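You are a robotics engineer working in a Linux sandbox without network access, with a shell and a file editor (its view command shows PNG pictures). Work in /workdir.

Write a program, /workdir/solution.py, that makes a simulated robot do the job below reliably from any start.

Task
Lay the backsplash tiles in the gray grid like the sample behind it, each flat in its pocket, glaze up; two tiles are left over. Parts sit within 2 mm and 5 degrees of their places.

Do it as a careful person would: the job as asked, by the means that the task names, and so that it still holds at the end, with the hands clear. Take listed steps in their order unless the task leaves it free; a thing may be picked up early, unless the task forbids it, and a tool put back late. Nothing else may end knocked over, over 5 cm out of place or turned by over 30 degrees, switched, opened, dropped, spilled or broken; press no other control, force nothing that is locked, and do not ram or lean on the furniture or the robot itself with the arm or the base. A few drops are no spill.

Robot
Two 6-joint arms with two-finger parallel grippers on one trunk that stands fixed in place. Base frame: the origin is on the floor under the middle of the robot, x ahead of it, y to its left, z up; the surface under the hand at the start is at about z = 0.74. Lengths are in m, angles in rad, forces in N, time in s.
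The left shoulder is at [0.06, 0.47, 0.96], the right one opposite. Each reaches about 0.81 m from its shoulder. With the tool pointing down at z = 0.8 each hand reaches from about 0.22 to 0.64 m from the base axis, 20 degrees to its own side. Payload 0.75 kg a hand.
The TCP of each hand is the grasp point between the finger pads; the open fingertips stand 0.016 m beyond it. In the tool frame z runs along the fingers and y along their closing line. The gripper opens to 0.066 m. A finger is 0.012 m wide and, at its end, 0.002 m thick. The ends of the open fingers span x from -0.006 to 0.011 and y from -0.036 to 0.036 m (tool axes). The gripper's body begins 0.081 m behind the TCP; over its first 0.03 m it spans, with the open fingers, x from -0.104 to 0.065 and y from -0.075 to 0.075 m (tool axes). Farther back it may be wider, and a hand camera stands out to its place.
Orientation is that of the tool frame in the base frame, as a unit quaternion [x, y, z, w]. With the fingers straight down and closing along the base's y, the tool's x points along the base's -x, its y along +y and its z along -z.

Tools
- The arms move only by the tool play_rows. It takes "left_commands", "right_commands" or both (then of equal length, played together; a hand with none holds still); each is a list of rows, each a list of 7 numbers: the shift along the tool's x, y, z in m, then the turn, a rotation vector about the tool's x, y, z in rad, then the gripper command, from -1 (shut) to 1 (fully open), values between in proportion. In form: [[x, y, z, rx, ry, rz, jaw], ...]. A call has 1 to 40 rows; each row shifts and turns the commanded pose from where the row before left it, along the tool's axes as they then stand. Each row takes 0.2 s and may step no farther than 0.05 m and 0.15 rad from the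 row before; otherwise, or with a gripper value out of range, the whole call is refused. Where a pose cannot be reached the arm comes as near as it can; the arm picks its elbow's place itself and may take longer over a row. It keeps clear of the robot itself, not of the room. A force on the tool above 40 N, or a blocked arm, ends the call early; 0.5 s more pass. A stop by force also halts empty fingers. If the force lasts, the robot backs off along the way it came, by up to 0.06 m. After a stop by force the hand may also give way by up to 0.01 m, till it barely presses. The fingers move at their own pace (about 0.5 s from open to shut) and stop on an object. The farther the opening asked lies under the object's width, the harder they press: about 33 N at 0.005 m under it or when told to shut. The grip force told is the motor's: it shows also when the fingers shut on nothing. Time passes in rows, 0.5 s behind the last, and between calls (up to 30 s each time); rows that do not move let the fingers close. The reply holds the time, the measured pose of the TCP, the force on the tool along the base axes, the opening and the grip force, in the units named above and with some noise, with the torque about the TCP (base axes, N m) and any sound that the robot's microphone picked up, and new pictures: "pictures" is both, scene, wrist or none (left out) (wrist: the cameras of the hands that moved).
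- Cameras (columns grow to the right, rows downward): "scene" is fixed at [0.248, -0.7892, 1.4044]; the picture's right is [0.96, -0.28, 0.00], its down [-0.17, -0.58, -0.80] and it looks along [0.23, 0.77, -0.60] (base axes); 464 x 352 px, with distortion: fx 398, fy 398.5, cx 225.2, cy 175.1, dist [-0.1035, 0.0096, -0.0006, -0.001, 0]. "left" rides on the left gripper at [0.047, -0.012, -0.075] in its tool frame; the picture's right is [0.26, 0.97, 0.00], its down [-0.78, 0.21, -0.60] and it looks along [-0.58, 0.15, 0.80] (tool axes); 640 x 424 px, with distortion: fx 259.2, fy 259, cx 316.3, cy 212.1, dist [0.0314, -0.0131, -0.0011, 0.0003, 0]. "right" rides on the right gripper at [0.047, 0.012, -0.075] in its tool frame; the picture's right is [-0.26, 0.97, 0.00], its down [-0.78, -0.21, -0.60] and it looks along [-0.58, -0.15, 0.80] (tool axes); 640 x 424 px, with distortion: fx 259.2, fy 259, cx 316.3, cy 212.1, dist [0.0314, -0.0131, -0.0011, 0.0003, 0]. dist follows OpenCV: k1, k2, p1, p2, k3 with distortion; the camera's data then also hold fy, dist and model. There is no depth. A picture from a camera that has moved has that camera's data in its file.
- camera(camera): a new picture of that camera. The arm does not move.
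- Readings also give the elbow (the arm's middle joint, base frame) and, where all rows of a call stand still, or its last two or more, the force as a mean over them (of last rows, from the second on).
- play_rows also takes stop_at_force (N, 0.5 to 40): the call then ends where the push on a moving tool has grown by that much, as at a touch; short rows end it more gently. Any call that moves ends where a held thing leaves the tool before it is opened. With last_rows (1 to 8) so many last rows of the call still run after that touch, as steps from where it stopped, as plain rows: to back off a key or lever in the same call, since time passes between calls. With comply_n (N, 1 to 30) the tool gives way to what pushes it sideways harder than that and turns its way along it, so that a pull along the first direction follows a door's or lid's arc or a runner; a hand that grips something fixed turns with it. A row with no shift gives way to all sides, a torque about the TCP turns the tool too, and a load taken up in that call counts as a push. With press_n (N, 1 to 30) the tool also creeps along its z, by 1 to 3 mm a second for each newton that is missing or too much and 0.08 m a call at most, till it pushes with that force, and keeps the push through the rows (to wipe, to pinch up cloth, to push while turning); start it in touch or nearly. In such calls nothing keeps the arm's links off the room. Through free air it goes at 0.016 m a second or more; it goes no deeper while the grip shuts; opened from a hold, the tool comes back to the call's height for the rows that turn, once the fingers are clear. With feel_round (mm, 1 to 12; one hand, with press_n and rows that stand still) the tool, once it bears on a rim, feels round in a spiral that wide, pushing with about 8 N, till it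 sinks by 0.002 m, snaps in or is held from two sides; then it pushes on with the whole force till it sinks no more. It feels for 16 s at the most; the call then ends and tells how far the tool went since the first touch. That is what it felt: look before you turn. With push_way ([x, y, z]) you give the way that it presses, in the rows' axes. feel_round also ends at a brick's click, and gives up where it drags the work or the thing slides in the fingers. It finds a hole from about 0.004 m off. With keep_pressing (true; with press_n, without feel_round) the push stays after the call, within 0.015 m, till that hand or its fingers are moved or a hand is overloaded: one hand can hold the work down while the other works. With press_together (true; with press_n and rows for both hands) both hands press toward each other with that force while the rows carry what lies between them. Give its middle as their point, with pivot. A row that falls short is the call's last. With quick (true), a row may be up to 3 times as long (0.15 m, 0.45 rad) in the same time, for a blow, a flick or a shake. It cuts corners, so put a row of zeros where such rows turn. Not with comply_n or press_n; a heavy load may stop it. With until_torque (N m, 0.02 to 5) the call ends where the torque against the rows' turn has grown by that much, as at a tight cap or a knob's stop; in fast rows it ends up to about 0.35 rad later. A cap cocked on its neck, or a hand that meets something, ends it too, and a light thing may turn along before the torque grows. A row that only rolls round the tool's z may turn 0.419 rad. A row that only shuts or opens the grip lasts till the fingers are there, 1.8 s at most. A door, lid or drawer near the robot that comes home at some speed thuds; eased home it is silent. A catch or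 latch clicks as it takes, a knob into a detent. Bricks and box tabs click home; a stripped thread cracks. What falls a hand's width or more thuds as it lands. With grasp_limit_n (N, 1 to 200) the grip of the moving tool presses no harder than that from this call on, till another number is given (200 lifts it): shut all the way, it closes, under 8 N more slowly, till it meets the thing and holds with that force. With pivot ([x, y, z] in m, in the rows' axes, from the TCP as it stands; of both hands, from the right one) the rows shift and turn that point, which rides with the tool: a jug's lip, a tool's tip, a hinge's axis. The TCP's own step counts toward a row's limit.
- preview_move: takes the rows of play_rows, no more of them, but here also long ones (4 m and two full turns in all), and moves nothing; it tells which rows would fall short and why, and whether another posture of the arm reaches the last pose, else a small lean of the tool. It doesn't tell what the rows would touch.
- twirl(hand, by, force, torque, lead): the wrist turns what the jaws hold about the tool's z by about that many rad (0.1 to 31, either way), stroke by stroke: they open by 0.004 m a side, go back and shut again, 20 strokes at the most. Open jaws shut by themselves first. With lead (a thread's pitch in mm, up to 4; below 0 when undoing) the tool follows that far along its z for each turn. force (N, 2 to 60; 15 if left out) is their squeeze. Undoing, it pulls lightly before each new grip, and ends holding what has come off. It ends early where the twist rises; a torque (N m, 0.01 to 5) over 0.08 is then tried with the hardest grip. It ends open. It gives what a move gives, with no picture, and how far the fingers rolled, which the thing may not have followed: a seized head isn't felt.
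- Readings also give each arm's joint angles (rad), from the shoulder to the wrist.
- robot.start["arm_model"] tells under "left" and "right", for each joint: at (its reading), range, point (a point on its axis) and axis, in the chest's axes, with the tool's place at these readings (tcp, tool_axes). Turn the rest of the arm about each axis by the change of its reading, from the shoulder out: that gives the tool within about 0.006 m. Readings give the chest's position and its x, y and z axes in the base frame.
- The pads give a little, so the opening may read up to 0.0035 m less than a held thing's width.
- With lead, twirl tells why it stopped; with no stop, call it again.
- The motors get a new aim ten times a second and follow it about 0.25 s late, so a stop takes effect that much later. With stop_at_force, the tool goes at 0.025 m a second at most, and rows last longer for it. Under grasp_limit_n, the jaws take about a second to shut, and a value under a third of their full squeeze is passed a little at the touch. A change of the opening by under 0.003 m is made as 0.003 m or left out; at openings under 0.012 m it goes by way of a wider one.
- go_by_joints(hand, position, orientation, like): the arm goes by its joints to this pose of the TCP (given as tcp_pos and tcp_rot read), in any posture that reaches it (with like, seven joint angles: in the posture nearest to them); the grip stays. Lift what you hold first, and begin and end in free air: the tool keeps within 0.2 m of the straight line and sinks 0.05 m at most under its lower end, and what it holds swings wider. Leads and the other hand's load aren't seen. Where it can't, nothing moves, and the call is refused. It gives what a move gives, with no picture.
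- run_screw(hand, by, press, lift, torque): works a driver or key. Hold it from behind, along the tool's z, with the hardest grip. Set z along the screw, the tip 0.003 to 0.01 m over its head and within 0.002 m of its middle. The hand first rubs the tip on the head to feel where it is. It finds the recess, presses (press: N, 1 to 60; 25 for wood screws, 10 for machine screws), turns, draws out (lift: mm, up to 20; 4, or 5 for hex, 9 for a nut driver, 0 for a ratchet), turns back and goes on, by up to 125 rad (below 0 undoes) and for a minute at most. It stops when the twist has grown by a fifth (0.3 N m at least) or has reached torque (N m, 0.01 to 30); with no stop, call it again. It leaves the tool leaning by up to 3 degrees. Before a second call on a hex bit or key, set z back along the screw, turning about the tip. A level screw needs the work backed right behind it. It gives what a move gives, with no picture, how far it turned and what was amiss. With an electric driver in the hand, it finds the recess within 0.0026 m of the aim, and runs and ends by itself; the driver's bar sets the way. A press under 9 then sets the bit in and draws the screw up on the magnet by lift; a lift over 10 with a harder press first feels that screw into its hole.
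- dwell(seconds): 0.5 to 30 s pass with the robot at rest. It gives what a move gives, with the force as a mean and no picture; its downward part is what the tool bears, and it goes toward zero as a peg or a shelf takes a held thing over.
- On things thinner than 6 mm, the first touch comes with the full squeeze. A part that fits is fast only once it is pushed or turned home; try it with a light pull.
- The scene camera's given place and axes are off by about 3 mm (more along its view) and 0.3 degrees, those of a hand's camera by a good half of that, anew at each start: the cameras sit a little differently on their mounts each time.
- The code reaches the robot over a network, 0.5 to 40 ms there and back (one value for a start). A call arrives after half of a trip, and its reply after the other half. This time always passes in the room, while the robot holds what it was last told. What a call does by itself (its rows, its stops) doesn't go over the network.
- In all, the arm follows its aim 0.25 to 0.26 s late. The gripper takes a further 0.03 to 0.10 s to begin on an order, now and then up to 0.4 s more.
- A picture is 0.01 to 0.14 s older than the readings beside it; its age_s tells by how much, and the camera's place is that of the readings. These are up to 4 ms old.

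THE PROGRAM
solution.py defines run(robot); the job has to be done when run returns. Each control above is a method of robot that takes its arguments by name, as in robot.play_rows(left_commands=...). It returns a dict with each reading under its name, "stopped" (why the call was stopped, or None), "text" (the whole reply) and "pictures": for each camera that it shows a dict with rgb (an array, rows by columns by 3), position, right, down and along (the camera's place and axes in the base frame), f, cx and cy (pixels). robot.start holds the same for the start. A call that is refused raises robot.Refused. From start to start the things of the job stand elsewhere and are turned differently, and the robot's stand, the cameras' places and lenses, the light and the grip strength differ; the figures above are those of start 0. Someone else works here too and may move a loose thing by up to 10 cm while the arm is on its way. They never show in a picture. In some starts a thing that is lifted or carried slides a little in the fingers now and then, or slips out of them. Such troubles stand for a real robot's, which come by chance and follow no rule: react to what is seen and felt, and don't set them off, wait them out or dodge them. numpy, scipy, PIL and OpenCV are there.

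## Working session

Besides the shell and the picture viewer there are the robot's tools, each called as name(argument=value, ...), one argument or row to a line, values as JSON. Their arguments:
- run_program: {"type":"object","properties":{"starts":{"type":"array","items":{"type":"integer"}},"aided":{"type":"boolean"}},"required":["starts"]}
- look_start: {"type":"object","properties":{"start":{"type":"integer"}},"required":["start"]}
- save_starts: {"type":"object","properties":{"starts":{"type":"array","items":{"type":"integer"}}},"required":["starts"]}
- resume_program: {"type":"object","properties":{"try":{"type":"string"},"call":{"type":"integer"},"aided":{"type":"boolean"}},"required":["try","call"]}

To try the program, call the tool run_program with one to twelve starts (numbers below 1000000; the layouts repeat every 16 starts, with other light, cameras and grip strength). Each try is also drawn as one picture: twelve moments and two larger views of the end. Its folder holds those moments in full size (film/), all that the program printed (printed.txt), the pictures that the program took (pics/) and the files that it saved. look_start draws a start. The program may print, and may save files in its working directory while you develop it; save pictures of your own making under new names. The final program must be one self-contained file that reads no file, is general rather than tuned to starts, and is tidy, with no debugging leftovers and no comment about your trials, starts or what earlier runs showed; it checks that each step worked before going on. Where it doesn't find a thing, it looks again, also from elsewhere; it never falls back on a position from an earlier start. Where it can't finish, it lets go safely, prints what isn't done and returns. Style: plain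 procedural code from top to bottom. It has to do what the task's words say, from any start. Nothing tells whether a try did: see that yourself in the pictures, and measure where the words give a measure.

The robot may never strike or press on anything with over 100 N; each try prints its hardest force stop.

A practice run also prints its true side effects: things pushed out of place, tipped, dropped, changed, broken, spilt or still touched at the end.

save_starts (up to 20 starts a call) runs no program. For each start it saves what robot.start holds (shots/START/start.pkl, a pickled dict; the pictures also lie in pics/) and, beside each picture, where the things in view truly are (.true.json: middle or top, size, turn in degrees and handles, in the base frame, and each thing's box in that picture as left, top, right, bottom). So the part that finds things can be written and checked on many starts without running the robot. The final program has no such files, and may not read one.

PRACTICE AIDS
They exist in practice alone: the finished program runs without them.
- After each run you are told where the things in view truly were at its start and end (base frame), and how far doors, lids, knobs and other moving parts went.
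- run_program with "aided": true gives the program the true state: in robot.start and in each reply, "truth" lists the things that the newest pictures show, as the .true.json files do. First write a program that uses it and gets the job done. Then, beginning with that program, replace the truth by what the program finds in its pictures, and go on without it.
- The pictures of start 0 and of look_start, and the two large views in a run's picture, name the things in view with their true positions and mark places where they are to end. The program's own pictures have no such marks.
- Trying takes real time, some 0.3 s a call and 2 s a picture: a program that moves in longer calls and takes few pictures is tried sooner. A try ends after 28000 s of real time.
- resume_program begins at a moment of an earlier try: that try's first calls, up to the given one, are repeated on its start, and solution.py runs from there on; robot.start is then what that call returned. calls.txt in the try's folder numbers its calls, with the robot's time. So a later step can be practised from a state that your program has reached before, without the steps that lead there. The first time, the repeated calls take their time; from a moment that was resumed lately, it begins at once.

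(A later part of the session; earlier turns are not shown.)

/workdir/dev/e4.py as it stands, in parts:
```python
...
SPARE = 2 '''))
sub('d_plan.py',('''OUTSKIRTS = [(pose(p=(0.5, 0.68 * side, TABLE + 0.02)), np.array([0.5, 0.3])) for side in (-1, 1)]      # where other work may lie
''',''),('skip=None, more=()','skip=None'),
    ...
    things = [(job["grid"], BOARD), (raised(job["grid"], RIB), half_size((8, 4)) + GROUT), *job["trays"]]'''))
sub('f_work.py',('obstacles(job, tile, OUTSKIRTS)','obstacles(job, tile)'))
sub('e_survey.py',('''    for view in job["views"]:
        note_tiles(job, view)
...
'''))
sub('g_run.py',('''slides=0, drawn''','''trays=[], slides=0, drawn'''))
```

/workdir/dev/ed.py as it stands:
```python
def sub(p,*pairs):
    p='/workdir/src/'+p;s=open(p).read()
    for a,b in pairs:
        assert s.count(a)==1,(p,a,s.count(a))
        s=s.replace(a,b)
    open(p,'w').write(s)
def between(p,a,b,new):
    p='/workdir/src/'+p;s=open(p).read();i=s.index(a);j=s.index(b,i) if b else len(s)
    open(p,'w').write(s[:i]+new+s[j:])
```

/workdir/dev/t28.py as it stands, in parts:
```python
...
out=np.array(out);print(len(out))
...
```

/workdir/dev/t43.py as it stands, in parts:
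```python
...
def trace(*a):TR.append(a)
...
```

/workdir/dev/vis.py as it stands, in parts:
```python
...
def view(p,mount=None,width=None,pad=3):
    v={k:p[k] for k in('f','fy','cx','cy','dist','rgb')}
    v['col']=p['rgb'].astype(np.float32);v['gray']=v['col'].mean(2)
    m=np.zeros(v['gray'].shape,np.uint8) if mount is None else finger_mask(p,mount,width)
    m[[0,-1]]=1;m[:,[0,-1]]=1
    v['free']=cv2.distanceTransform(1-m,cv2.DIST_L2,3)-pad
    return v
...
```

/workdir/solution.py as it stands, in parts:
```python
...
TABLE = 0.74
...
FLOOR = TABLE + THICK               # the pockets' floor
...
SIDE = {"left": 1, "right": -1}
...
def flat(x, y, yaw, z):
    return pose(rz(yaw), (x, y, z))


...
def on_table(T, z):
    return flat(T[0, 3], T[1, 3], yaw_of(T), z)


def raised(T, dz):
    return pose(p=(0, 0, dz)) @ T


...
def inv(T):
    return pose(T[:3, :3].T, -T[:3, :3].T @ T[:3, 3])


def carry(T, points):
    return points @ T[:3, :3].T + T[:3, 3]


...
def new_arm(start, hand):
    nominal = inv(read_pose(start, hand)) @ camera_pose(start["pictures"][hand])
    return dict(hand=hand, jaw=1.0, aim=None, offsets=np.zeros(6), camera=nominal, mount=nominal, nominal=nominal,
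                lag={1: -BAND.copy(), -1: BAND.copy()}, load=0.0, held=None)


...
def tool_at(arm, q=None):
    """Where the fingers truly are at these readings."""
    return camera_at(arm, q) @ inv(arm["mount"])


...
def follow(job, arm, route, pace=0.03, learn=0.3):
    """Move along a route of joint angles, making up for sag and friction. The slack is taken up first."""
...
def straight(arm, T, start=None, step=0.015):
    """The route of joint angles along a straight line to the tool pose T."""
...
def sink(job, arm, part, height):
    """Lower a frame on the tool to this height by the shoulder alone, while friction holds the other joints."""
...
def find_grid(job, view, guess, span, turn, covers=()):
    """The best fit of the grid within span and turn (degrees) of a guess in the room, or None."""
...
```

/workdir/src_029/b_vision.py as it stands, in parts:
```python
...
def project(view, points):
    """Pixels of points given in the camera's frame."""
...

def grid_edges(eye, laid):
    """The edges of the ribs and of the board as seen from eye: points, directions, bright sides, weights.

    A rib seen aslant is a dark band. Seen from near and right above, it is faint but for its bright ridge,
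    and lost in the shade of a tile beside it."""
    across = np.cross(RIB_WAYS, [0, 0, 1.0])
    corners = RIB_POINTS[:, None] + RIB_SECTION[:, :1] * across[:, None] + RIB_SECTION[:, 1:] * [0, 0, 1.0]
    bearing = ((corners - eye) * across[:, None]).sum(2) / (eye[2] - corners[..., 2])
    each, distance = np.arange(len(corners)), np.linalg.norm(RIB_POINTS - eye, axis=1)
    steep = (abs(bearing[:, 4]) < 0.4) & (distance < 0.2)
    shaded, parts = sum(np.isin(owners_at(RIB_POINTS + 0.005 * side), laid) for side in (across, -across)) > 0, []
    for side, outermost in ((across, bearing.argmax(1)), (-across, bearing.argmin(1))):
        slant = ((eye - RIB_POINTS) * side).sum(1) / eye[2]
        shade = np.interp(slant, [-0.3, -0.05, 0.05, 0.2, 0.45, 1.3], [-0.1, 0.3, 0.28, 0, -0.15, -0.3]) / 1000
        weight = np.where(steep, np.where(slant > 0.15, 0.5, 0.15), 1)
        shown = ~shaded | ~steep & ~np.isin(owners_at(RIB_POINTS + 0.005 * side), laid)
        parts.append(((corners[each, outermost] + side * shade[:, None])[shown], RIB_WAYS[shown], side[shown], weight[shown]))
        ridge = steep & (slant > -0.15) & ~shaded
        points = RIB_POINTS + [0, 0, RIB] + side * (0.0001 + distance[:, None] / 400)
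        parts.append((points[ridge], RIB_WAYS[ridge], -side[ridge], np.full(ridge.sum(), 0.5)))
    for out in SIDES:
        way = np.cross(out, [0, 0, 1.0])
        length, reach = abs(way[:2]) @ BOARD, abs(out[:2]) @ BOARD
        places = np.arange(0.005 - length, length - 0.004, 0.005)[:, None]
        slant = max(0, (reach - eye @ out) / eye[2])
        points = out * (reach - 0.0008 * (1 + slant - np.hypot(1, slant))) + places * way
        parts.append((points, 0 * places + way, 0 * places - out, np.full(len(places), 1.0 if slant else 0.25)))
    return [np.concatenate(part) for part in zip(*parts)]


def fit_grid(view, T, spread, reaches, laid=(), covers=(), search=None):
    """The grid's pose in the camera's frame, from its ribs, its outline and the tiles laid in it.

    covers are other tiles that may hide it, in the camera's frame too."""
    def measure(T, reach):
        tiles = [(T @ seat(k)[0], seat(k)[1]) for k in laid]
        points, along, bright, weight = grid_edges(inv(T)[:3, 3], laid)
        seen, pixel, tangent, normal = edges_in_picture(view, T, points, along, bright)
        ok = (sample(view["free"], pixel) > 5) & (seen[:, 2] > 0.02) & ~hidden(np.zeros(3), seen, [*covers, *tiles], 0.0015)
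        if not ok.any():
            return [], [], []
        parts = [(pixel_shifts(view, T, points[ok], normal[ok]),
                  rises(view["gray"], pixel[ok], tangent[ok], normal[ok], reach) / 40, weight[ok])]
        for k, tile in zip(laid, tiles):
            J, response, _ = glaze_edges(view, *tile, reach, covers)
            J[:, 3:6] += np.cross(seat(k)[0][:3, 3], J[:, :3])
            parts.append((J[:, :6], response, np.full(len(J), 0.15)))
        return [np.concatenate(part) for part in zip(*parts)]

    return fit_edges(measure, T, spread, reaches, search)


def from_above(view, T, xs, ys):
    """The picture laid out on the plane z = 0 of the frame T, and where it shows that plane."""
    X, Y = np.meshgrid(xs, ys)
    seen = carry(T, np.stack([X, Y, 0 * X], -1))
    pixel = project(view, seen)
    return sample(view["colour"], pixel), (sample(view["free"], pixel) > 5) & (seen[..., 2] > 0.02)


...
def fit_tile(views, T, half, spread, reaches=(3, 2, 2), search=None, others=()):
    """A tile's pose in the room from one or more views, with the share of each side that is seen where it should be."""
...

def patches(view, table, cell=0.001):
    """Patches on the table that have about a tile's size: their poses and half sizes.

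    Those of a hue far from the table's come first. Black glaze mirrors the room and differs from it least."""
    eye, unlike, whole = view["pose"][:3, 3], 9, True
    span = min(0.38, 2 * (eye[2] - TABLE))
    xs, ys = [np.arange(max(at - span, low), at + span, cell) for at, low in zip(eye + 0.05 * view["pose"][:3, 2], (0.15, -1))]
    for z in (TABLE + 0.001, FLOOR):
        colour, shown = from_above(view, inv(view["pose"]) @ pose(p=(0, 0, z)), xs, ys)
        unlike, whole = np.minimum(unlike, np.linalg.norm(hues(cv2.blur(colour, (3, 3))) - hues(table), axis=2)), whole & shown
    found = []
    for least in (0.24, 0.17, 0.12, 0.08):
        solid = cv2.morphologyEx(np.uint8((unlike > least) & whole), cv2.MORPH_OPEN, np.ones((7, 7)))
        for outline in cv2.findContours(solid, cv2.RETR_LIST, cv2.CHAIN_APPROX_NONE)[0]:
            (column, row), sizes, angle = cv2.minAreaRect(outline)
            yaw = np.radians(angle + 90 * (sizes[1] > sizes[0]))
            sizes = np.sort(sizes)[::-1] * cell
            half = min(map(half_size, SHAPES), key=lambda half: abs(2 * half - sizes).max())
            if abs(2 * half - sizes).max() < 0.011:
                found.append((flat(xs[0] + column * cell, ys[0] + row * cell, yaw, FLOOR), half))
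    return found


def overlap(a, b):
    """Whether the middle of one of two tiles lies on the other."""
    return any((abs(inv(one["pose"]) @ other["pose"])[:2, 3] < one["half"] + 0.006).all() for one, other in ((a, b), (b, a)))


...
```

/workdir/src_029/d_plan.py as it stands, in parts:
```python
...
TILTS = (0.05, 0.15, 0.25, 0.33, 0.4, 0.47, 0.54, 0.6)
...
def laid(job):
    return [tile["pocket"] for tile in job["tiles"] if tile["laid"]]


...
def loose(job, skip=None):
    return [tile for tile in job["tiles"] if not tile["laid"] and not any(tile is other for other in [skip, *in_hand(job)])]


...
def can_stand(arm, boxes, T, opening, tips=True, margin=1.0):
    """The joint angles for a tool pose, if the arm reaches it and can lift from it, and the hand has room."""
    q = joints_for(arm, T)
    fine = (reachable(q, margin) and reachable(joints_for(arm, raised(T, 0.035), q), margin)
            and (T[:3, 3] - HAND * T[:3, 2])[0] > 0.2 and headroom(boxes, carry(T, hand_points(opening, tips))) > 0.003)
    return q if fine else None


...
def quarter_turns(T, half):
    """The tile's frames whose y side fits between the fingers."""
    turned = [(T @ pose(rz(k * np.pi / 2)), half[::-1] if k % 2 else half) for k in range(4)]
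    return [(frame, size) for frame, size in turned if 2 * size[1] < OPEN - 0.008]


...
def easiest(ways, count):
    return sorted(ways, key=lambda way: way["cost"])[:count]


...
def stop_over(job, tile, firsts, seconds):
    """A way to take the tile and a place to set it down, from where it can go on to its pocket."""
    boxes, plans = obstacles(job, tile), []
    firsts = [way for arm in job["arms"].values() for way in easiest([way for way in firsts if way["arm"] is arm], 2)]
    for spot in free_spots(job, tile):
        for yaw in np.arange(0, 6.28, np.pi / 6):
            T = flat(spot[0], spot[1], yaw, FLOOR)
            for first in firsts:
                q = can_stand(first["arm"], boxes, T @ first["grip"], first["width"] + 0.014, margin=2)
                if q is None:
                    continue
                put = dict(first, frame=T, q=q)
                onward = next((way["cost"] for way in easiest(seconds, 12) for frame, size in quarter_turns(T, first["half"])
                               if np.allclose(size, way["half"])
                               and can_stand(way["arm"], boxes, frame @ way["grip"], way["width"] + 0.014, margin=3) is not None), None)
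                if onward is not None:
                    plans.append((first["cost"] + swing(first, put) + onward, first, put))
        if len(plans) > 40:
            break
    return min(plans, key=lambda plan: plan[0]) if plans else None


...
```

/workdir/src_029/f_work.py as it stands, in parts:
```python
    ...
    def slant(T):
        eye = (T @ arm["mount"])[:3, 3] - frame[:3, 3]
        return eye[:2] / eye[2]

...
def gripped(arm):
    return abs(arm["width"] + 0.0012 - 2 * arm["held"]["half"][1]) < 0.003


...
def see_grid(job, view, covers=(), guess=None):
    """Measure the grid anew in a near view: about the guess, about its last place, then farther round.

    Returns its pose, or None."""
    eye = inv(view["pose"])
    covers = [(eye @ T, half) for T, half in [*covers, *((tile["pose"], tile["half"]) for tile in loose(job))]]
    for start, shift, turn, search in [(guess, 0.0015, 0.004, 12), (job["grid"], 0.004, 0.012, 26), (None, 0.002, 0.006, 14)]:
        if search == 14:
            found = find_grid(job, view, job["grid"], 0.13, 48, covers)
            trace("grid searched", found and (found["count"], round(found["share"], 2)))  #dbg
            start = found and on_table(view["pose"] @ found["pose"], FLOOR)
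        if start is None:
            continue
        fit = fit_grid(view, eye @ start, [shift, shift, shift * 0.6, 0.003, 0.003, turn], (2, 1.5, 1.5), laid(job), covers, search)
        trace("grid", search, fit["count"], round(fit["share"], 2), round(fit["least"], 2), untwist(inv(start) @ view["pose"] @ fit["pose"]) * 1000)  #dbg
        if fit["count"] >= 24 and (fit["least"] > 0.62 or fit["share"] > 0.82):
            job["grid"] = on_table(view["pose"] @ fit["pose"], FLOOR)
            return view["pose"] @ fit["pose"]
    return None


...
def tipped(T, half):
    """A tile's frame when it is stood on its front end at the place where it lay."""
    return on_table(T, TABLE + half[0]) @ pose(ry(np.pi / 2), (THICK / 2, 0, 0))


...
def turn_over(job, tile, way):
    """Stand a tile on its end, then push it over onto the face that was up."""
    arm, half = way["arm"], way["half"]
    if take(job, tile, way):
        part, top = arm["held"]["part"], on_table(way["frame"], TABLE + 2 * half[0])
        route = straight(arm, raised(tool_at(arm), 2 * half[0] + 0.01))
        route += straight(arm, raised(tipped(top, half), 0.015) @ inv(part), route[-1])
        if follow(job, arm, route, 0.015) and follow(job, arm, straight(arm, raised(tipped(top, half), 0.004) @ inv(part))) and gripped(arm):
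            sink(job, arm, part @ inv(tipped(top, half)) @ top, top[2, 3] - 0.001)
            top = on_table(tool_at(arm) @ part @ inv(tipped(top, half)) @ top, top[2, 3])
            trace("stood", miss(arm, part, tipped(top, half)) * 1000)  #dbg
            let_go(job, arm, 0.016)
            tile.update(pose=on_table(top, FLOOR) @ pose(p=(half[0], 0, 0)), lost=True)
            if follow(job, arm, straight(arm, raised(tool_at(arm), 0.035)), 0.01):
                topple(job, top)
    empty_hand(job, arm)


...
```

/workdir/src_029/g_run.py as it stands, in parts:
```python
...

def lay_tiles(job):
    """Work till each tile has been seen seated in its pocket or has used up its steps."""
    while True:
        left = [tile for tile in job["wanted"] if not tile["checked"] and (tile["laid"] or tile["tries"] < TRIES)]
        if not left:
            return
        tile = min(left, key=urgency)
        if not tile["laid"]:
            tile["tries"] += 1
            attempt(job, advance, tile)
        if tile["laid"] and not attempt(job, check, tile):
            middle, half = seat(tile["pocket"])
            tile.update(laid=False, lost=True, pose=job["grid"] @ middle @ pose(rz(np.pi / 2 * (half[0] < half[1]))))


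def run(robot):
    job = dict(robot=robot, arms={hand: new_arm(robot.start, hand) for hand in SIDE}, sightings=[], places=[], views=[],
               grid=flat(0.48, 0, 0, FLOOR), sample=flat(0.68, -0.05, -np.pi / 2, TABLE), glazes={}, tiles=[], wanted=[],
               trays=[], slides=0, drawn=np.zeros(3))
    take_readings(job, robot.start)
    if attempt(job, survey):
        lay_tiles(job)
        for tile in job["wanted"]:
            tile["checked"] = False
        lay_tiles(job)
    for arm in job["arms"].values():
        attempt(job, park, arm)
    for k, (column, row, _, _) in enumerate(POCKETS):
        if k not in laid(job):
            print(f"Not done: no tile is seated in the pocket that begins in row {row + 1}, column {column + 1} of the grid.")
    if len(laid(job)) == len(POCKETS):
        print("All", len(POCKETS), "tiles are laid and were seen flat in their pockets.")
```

```bash
cd /workdir/dev; cat > e5.py <<'E'
from ed import *
import re
p='/workdir/src/b_vision.py';s=open(p).read()
i=s.index('def grid_edges');j=s.index('def from_above')
b=s[i:j]
b=b.replace('the tiles laid in it','the tiles LAID in it')
b=re.sub(r'\blaid\b','filled',b).replace('LAID','laid');b=re.sub(r'\bcorners\b','section',b)
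s=s[:i]+b+s[j:]
i=s.index('def patches');j=s.index('def overlap')
s=s[:i]+re.sub(r'\bunlike\b','apart',s[i:j])+s[j:]
open(p,'w').write(s)
between('f_work.py','    for start, shift, turn, search in [(guess','        fit = fit_grid(view, eye @ start','''
    def starts():
        if guess is not None:
            yield guess, 0.0015, 0.004, 12
        yield job["grid"], 0.004, 0.012, 26
        found = find_grid(job, view, job["grid"], 0.13, 48, covers)
        trace("grid searched", found and (found["count"], round(found["share"], 2)))  #dbg
        if found:
            yield on_table(view["pose"] @ found["pose"], FLOOR), 0.002, 0.006, 14

    for start, shift, turn, search in starts():
''')
sub('g_run.py',('''def run(robot):
    job = dict(robot=robot, arms={hand: new_arm(robot.start, hand) for hand in SIDE}, sightings=[], places=[], views=[],
               grid=flat(0.48, 0, 0, FLOOR), sample=flat(0.68, -0.05, -np.pi / 2, TABLE), glazes={}, tiles=[], wanted=[],
               trays=[], slides=0, drawn=np.zeros(3))
''','''def run(robot):
    # The places of grid and sample given here only tell where to begin looking.
    job = dict(robot=robot, arms={hand: new_arm(robot.start, hand) for hand in SIDE}, sightings=[], places=[], views=[],
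               grid=flat(0.48, 0, 0, FLOOR), sample=flat(0.68, -0.05, -np.pi / 2, TABLE), glazes={}, tiles=[], wanted=[],
               trays=[], slides=0, drawn=np.zeros(3))
'''),('''        lay_tiles(job)
        for tile in job["wanted"]:
            tile["checked"] = False
        lay_tiles(job)
''','''        lay_tiles(job)
        # Look the finished mosaic over once more, and mend what has shifted.
        for tile in job["wanted"]:
            tile["checked"] = False
        lay_tiles(job)
'''))
E
python e5.py; cd ..; sh dev/final.sh; python dev/lint.py | head -4; awk 'length>132{print NR": "$0}' solution.py; head -12 solution.py
```

```text
unused top ['run']
long lines [(638, 136), (1117, 136), (1238, 136), (1705, 136), (1783, 142), (1899, 141)]
words []
dict keys set but not read ['R', 'axis', 'back', 'borderMode', 'cell', 'covers', 'default', 'depth', 'dtype', 'enough', 'f_scale', 'filled', 'fx', 'guess', 'how', 'initial', 'interpolation', 'keepdims', 'key', 'learn', 'like', 'loss', 'margin', 'max_nfev', 'minlength', 'near', 'orientation', 'others', 'p', 'pace', 'period', 'reaches', 'rest', 'reverse', 'roll', 'room', 'rough', 'search', 'skew', 'skip', 'slope', 'start', 'step', 'tips', 'x_scale', 'z']
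514:         pixel = project(view, carry(inv(view["pose"]) @ T, middle + np.linspace(-0.6, 0.6, 11)[:, None] * way * (abs(way[:2]) @ half)))
592:                 slopes = [np.minimum(np.linalg.norm(cv2.Sobel(colour, cv2.CV_32F, *way), axis=2) / 160, 1) for way in ((1, 0), (0, 1))]
638:         X, Y = [part.ravel() for part in np.meshgrid(*[at + np.arange(-span, span + 1e-6, cell) for at, span in zip(place, spans[:2])])]
676:     """The sample's tiles that this view shows well clear of the fingers, by pocket: their looks, and whether they are washed out."""
1117:                                and can_stand(way["arm"], boxes, frame @ way["grip"], way["width"] + 0.014, margin=3) is not None), None)
1238:             alike = [tile for tile in loose(job) if np.allclose(tile["half"], new["half"]) and not any(tile is other for other in seen)]
1327:     for hand, aside, distance in (("left", 0, 0.3), ("right", 0, 0.3), ("right", -0.1, 0.2), ("left", 0.1, 0.2), ("left", -0.1, 0.35)):
1425:         return 5 * fine + 2 * min(sight.mean(), 0.8) + min(0.45, np.linalg.norm(slant(T) - slant(raised(frame, 0.012) @ way["grip"])))
1440:     fit = fit_tile([first], frame, half, [0.002, 0.002, 0.002, *lean, 0.02] if tile["astray"] else [0.005, 0.005, 0.002, *lean, 0.05],
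1549:         shifts = [rz(turn) @ inward * length / np.linalg.norm(inward) for length in (0.07, 0.04) for turn in (0, 0.4, -0.4, 0.8, -0.8)]
1705:             for arm in job["arms"].values() for turn in (-np.pi / 2, np.pi / 2) for skew in np.arange(-0.8, 0.9, 0.2) for tilt in TILTS]
1783:     known = [(job["grid"] @ seat(k)[0])[:3, 3] for k in laid(job)] + [other["pose"][:3, 3] for other in loose(job, tile) if not other["lost"]]
1899:         if follow(job, arm, route, 0.015) and follow(job, arm, straight(arm, raised(tipped(top, half), 0.004) @ inv(part))) and gripped(arm):
"""Lay the backsplash tiles in the grid like the sample."""
import cv2
import numpy as np
from scipy.optimize import least_squares, linear_sum_assignment
from scipy.spatial.transform import Rotation

# ---------------------------------------------------------------- the work
TABLE = 0.74
THICK = 0.012                       # of a tile, and of the grid's board
FLOOR = TABLE + THICK               # the pockets' floor
RIB = 0.004                         # the ribs' height
PITCH, GROUT = 0.028, 0.003
```

```bash
cd /workdir/dev; cp ../solution.py before.py; cat > e6.py <<'E'
from ed import *
sub('b_vision.py',
('''        pixel = project(view, carry(inv(view["pose"]) @ T, middle + np.linspace(-0.6, 0.6, 11)[:, None] * way * (abs(way[:2]) @ half)))
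''','''        points = middle + np.linspace(-0.6, 0.6, 11)[:, None] * way * (abs(way[:2]) @ half)
        pixel = project(view, carry(inv(view["pose"]) @ T, points))
'''),
('''/ 160, 1) for way in ((1, 0), (0, 1))]''','''/ 160, 1)
                          for way in ((1, 0), (0, 1))]'''),
('''        X, Y = [part.ravel() for part in np.meshgrid(*[at + np.arange(-span, span + 1e-6, cell) for at, span in zip(place, spans[:2])])]
''','''        steps = [at + np.arange(-span, span + 1e-6, cell) for at, span in zip(place, spans[:2])]
        X, Y = [part.ravel() for part in np.meshgrid(*steps)]
'''),
('''"""The sample's tiles that this view shows well clear of the fingers, by pocket: their looks, and whether they are washed out."""''',
'''"""The sample's tiles that show well clear of the fingers, by pocket: their looks, and whether they are washed out."""'''))
sub('d_plan.py',('''                onward = next((way["cost"] for way in easiest(seconds, 12) for frame, size in quarter_turns(T, first["half"])
                               if np.allclose(size, way["half"])
                               and can_stand(way["arm"], boxes, frame @ way["grip"], way["width"] + 0.014, margin=3) is not None), None)
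''','''                onward = next((way["cost"] for way in easiest(seconds, 12) for frame, size in quarter_turns(T, first["half"])
                               if np.allclose(size, way["half"])
                               and can_stand(way["arm"], boxes, frame @ way["grip"], way["width"] + 0.014, margin=3) is not None),
                              None)
'''))
sub('e_survey.py',('''new["half"]) and not any(tile is other for other in seen)]
            if near''','''new["half"])
                     and not any(tile is other for other in seen)]
            if near'''),
('''("right", -0.1, 0.2), ("left", 0.1, 0.2), ("left", -0.1, 0.35)):''','''("right", -0.1, 0.2), ("left", 0.1, 0.2),
                                  ("left", -0.1, 0.35)):'''))
sub('f_work.py',
('''        return 5 * fine + 2 * min(sight.mean(), 0.8) + min(0.45, np.linalg.norm(slant(T) - slant(raised(frame, 0.012) @ way["grip"])))
''','''        apart = np.linalg.norm(slant(T) - slant(raised(frame, 0.012) @ way["grip"]))
        return 5 * fine + 2 * min(sight.mean(), 0.8) + min(0.45, apart)
'''),
('''    fit = fit_tile([first], frame, half, [0.002, 0.002, 0.002, *lean, 0.02] if tile["astray"] else [0.005, 0.005, 0.002, *lean, 0.05],
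                   search=8 if seen else 12 if tile["astray"] else 24)
''','''    spread = [0.002, 0.002, 0.002, *lean, 0.02] if tile["astray"] else [0.005, 0.005, 0.002, *lean, 0.05]
    fit = fit_tile([first], frame, half, spread, search=8 if seen else 12 if tile["astray"] else 24)
'''),
('''np.linalg.norm(inward) for length in (0.07, 0.04) for''','''np.linalg.norm(inward)
                  for length in (0.07, 0.04) for'''),
('''(-np.pi / 2, np.pi / 2) for skew in np.arange(-0.8, 0.9, 0.2) for tilt in TILTS]''','''(-np.pi / 2, np.pi / 2)
            for skew in np.arange(-0.8, 0.9, 0.2) for tilt in TILTS]'''),
('''for k in laid(job)] + [other["pose"][:3, 3] for other in loose(job, tile) if not other["lost"]]''','''for k in laid(job)]
    known += [other["pose"][:3, 3] for other in loose(job, tile) if not other["lost"]]'''),
('''        route = straight(arm, raised(tool_at(arm), 2 * half[0] + 0.01))
        route += straight(arm, raised(tipped(top, half), 0.015) @ inv(part), route[-1])
        if follow(job, arm, route, 0.015) and follow(job, arm, straight(arm, raised(tipped(top, half), 0.004) @ inv(part))) and gripped(arm):
            sink(job, arm, part @ inv(tipped(top, half)) @ top, top[2, 3] - 0.001)
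            top = on_table(tool_at(arm) @ part @ inv(tipped(top, half)) @ top, top[2, 3])
''','''        upright = tipped(top, half) @ inv(part)
        route = straight(arm, raised(tool_at(arm), 2 * half[0] + 0.01))
        route += straight(arm, raised(upright, 0.015), route[-1])
        if follow(job, arm, route, 0.015) and follow(job, arm, straight(arm, raised(upright, 0.004))) and gripped(arm):
            sink(job, arm, inv(upright) @ top, top[2, 3] - 0.001)
            top = on_table(tool_at(arm) @ inv(upright) @ top, top[2, 3])
'''))
E
python e6.py; cd ..; sh dev/final.sh; python dev/lint.py | head -4; cp solution.py dev/final_030.py
```

```text
unused top ['run']
long lines []
words []
dict keys set but not read ['R', 'axis', 'back', 'borderMode', 'cell', 'covers', 'default', 'depth', 'dtype', 'enough', 'f_scale', 'filled', 'fx', 'guess', 'how', 'initial', 'interpolation', 'keepdims', 'key', 'learn', 'like', 'loss', 'margin', 'max_nfev', 'minlength', 'near', 'orientation', 'others', 'p', 'pace', 'period', 'reaches', 'rest', 'reverse', 'roll', 'room', 'rough', 'search', 'skew', 'skip', 'slope', 'start', 'step', 'tips', 'x_scale', 'z']
```

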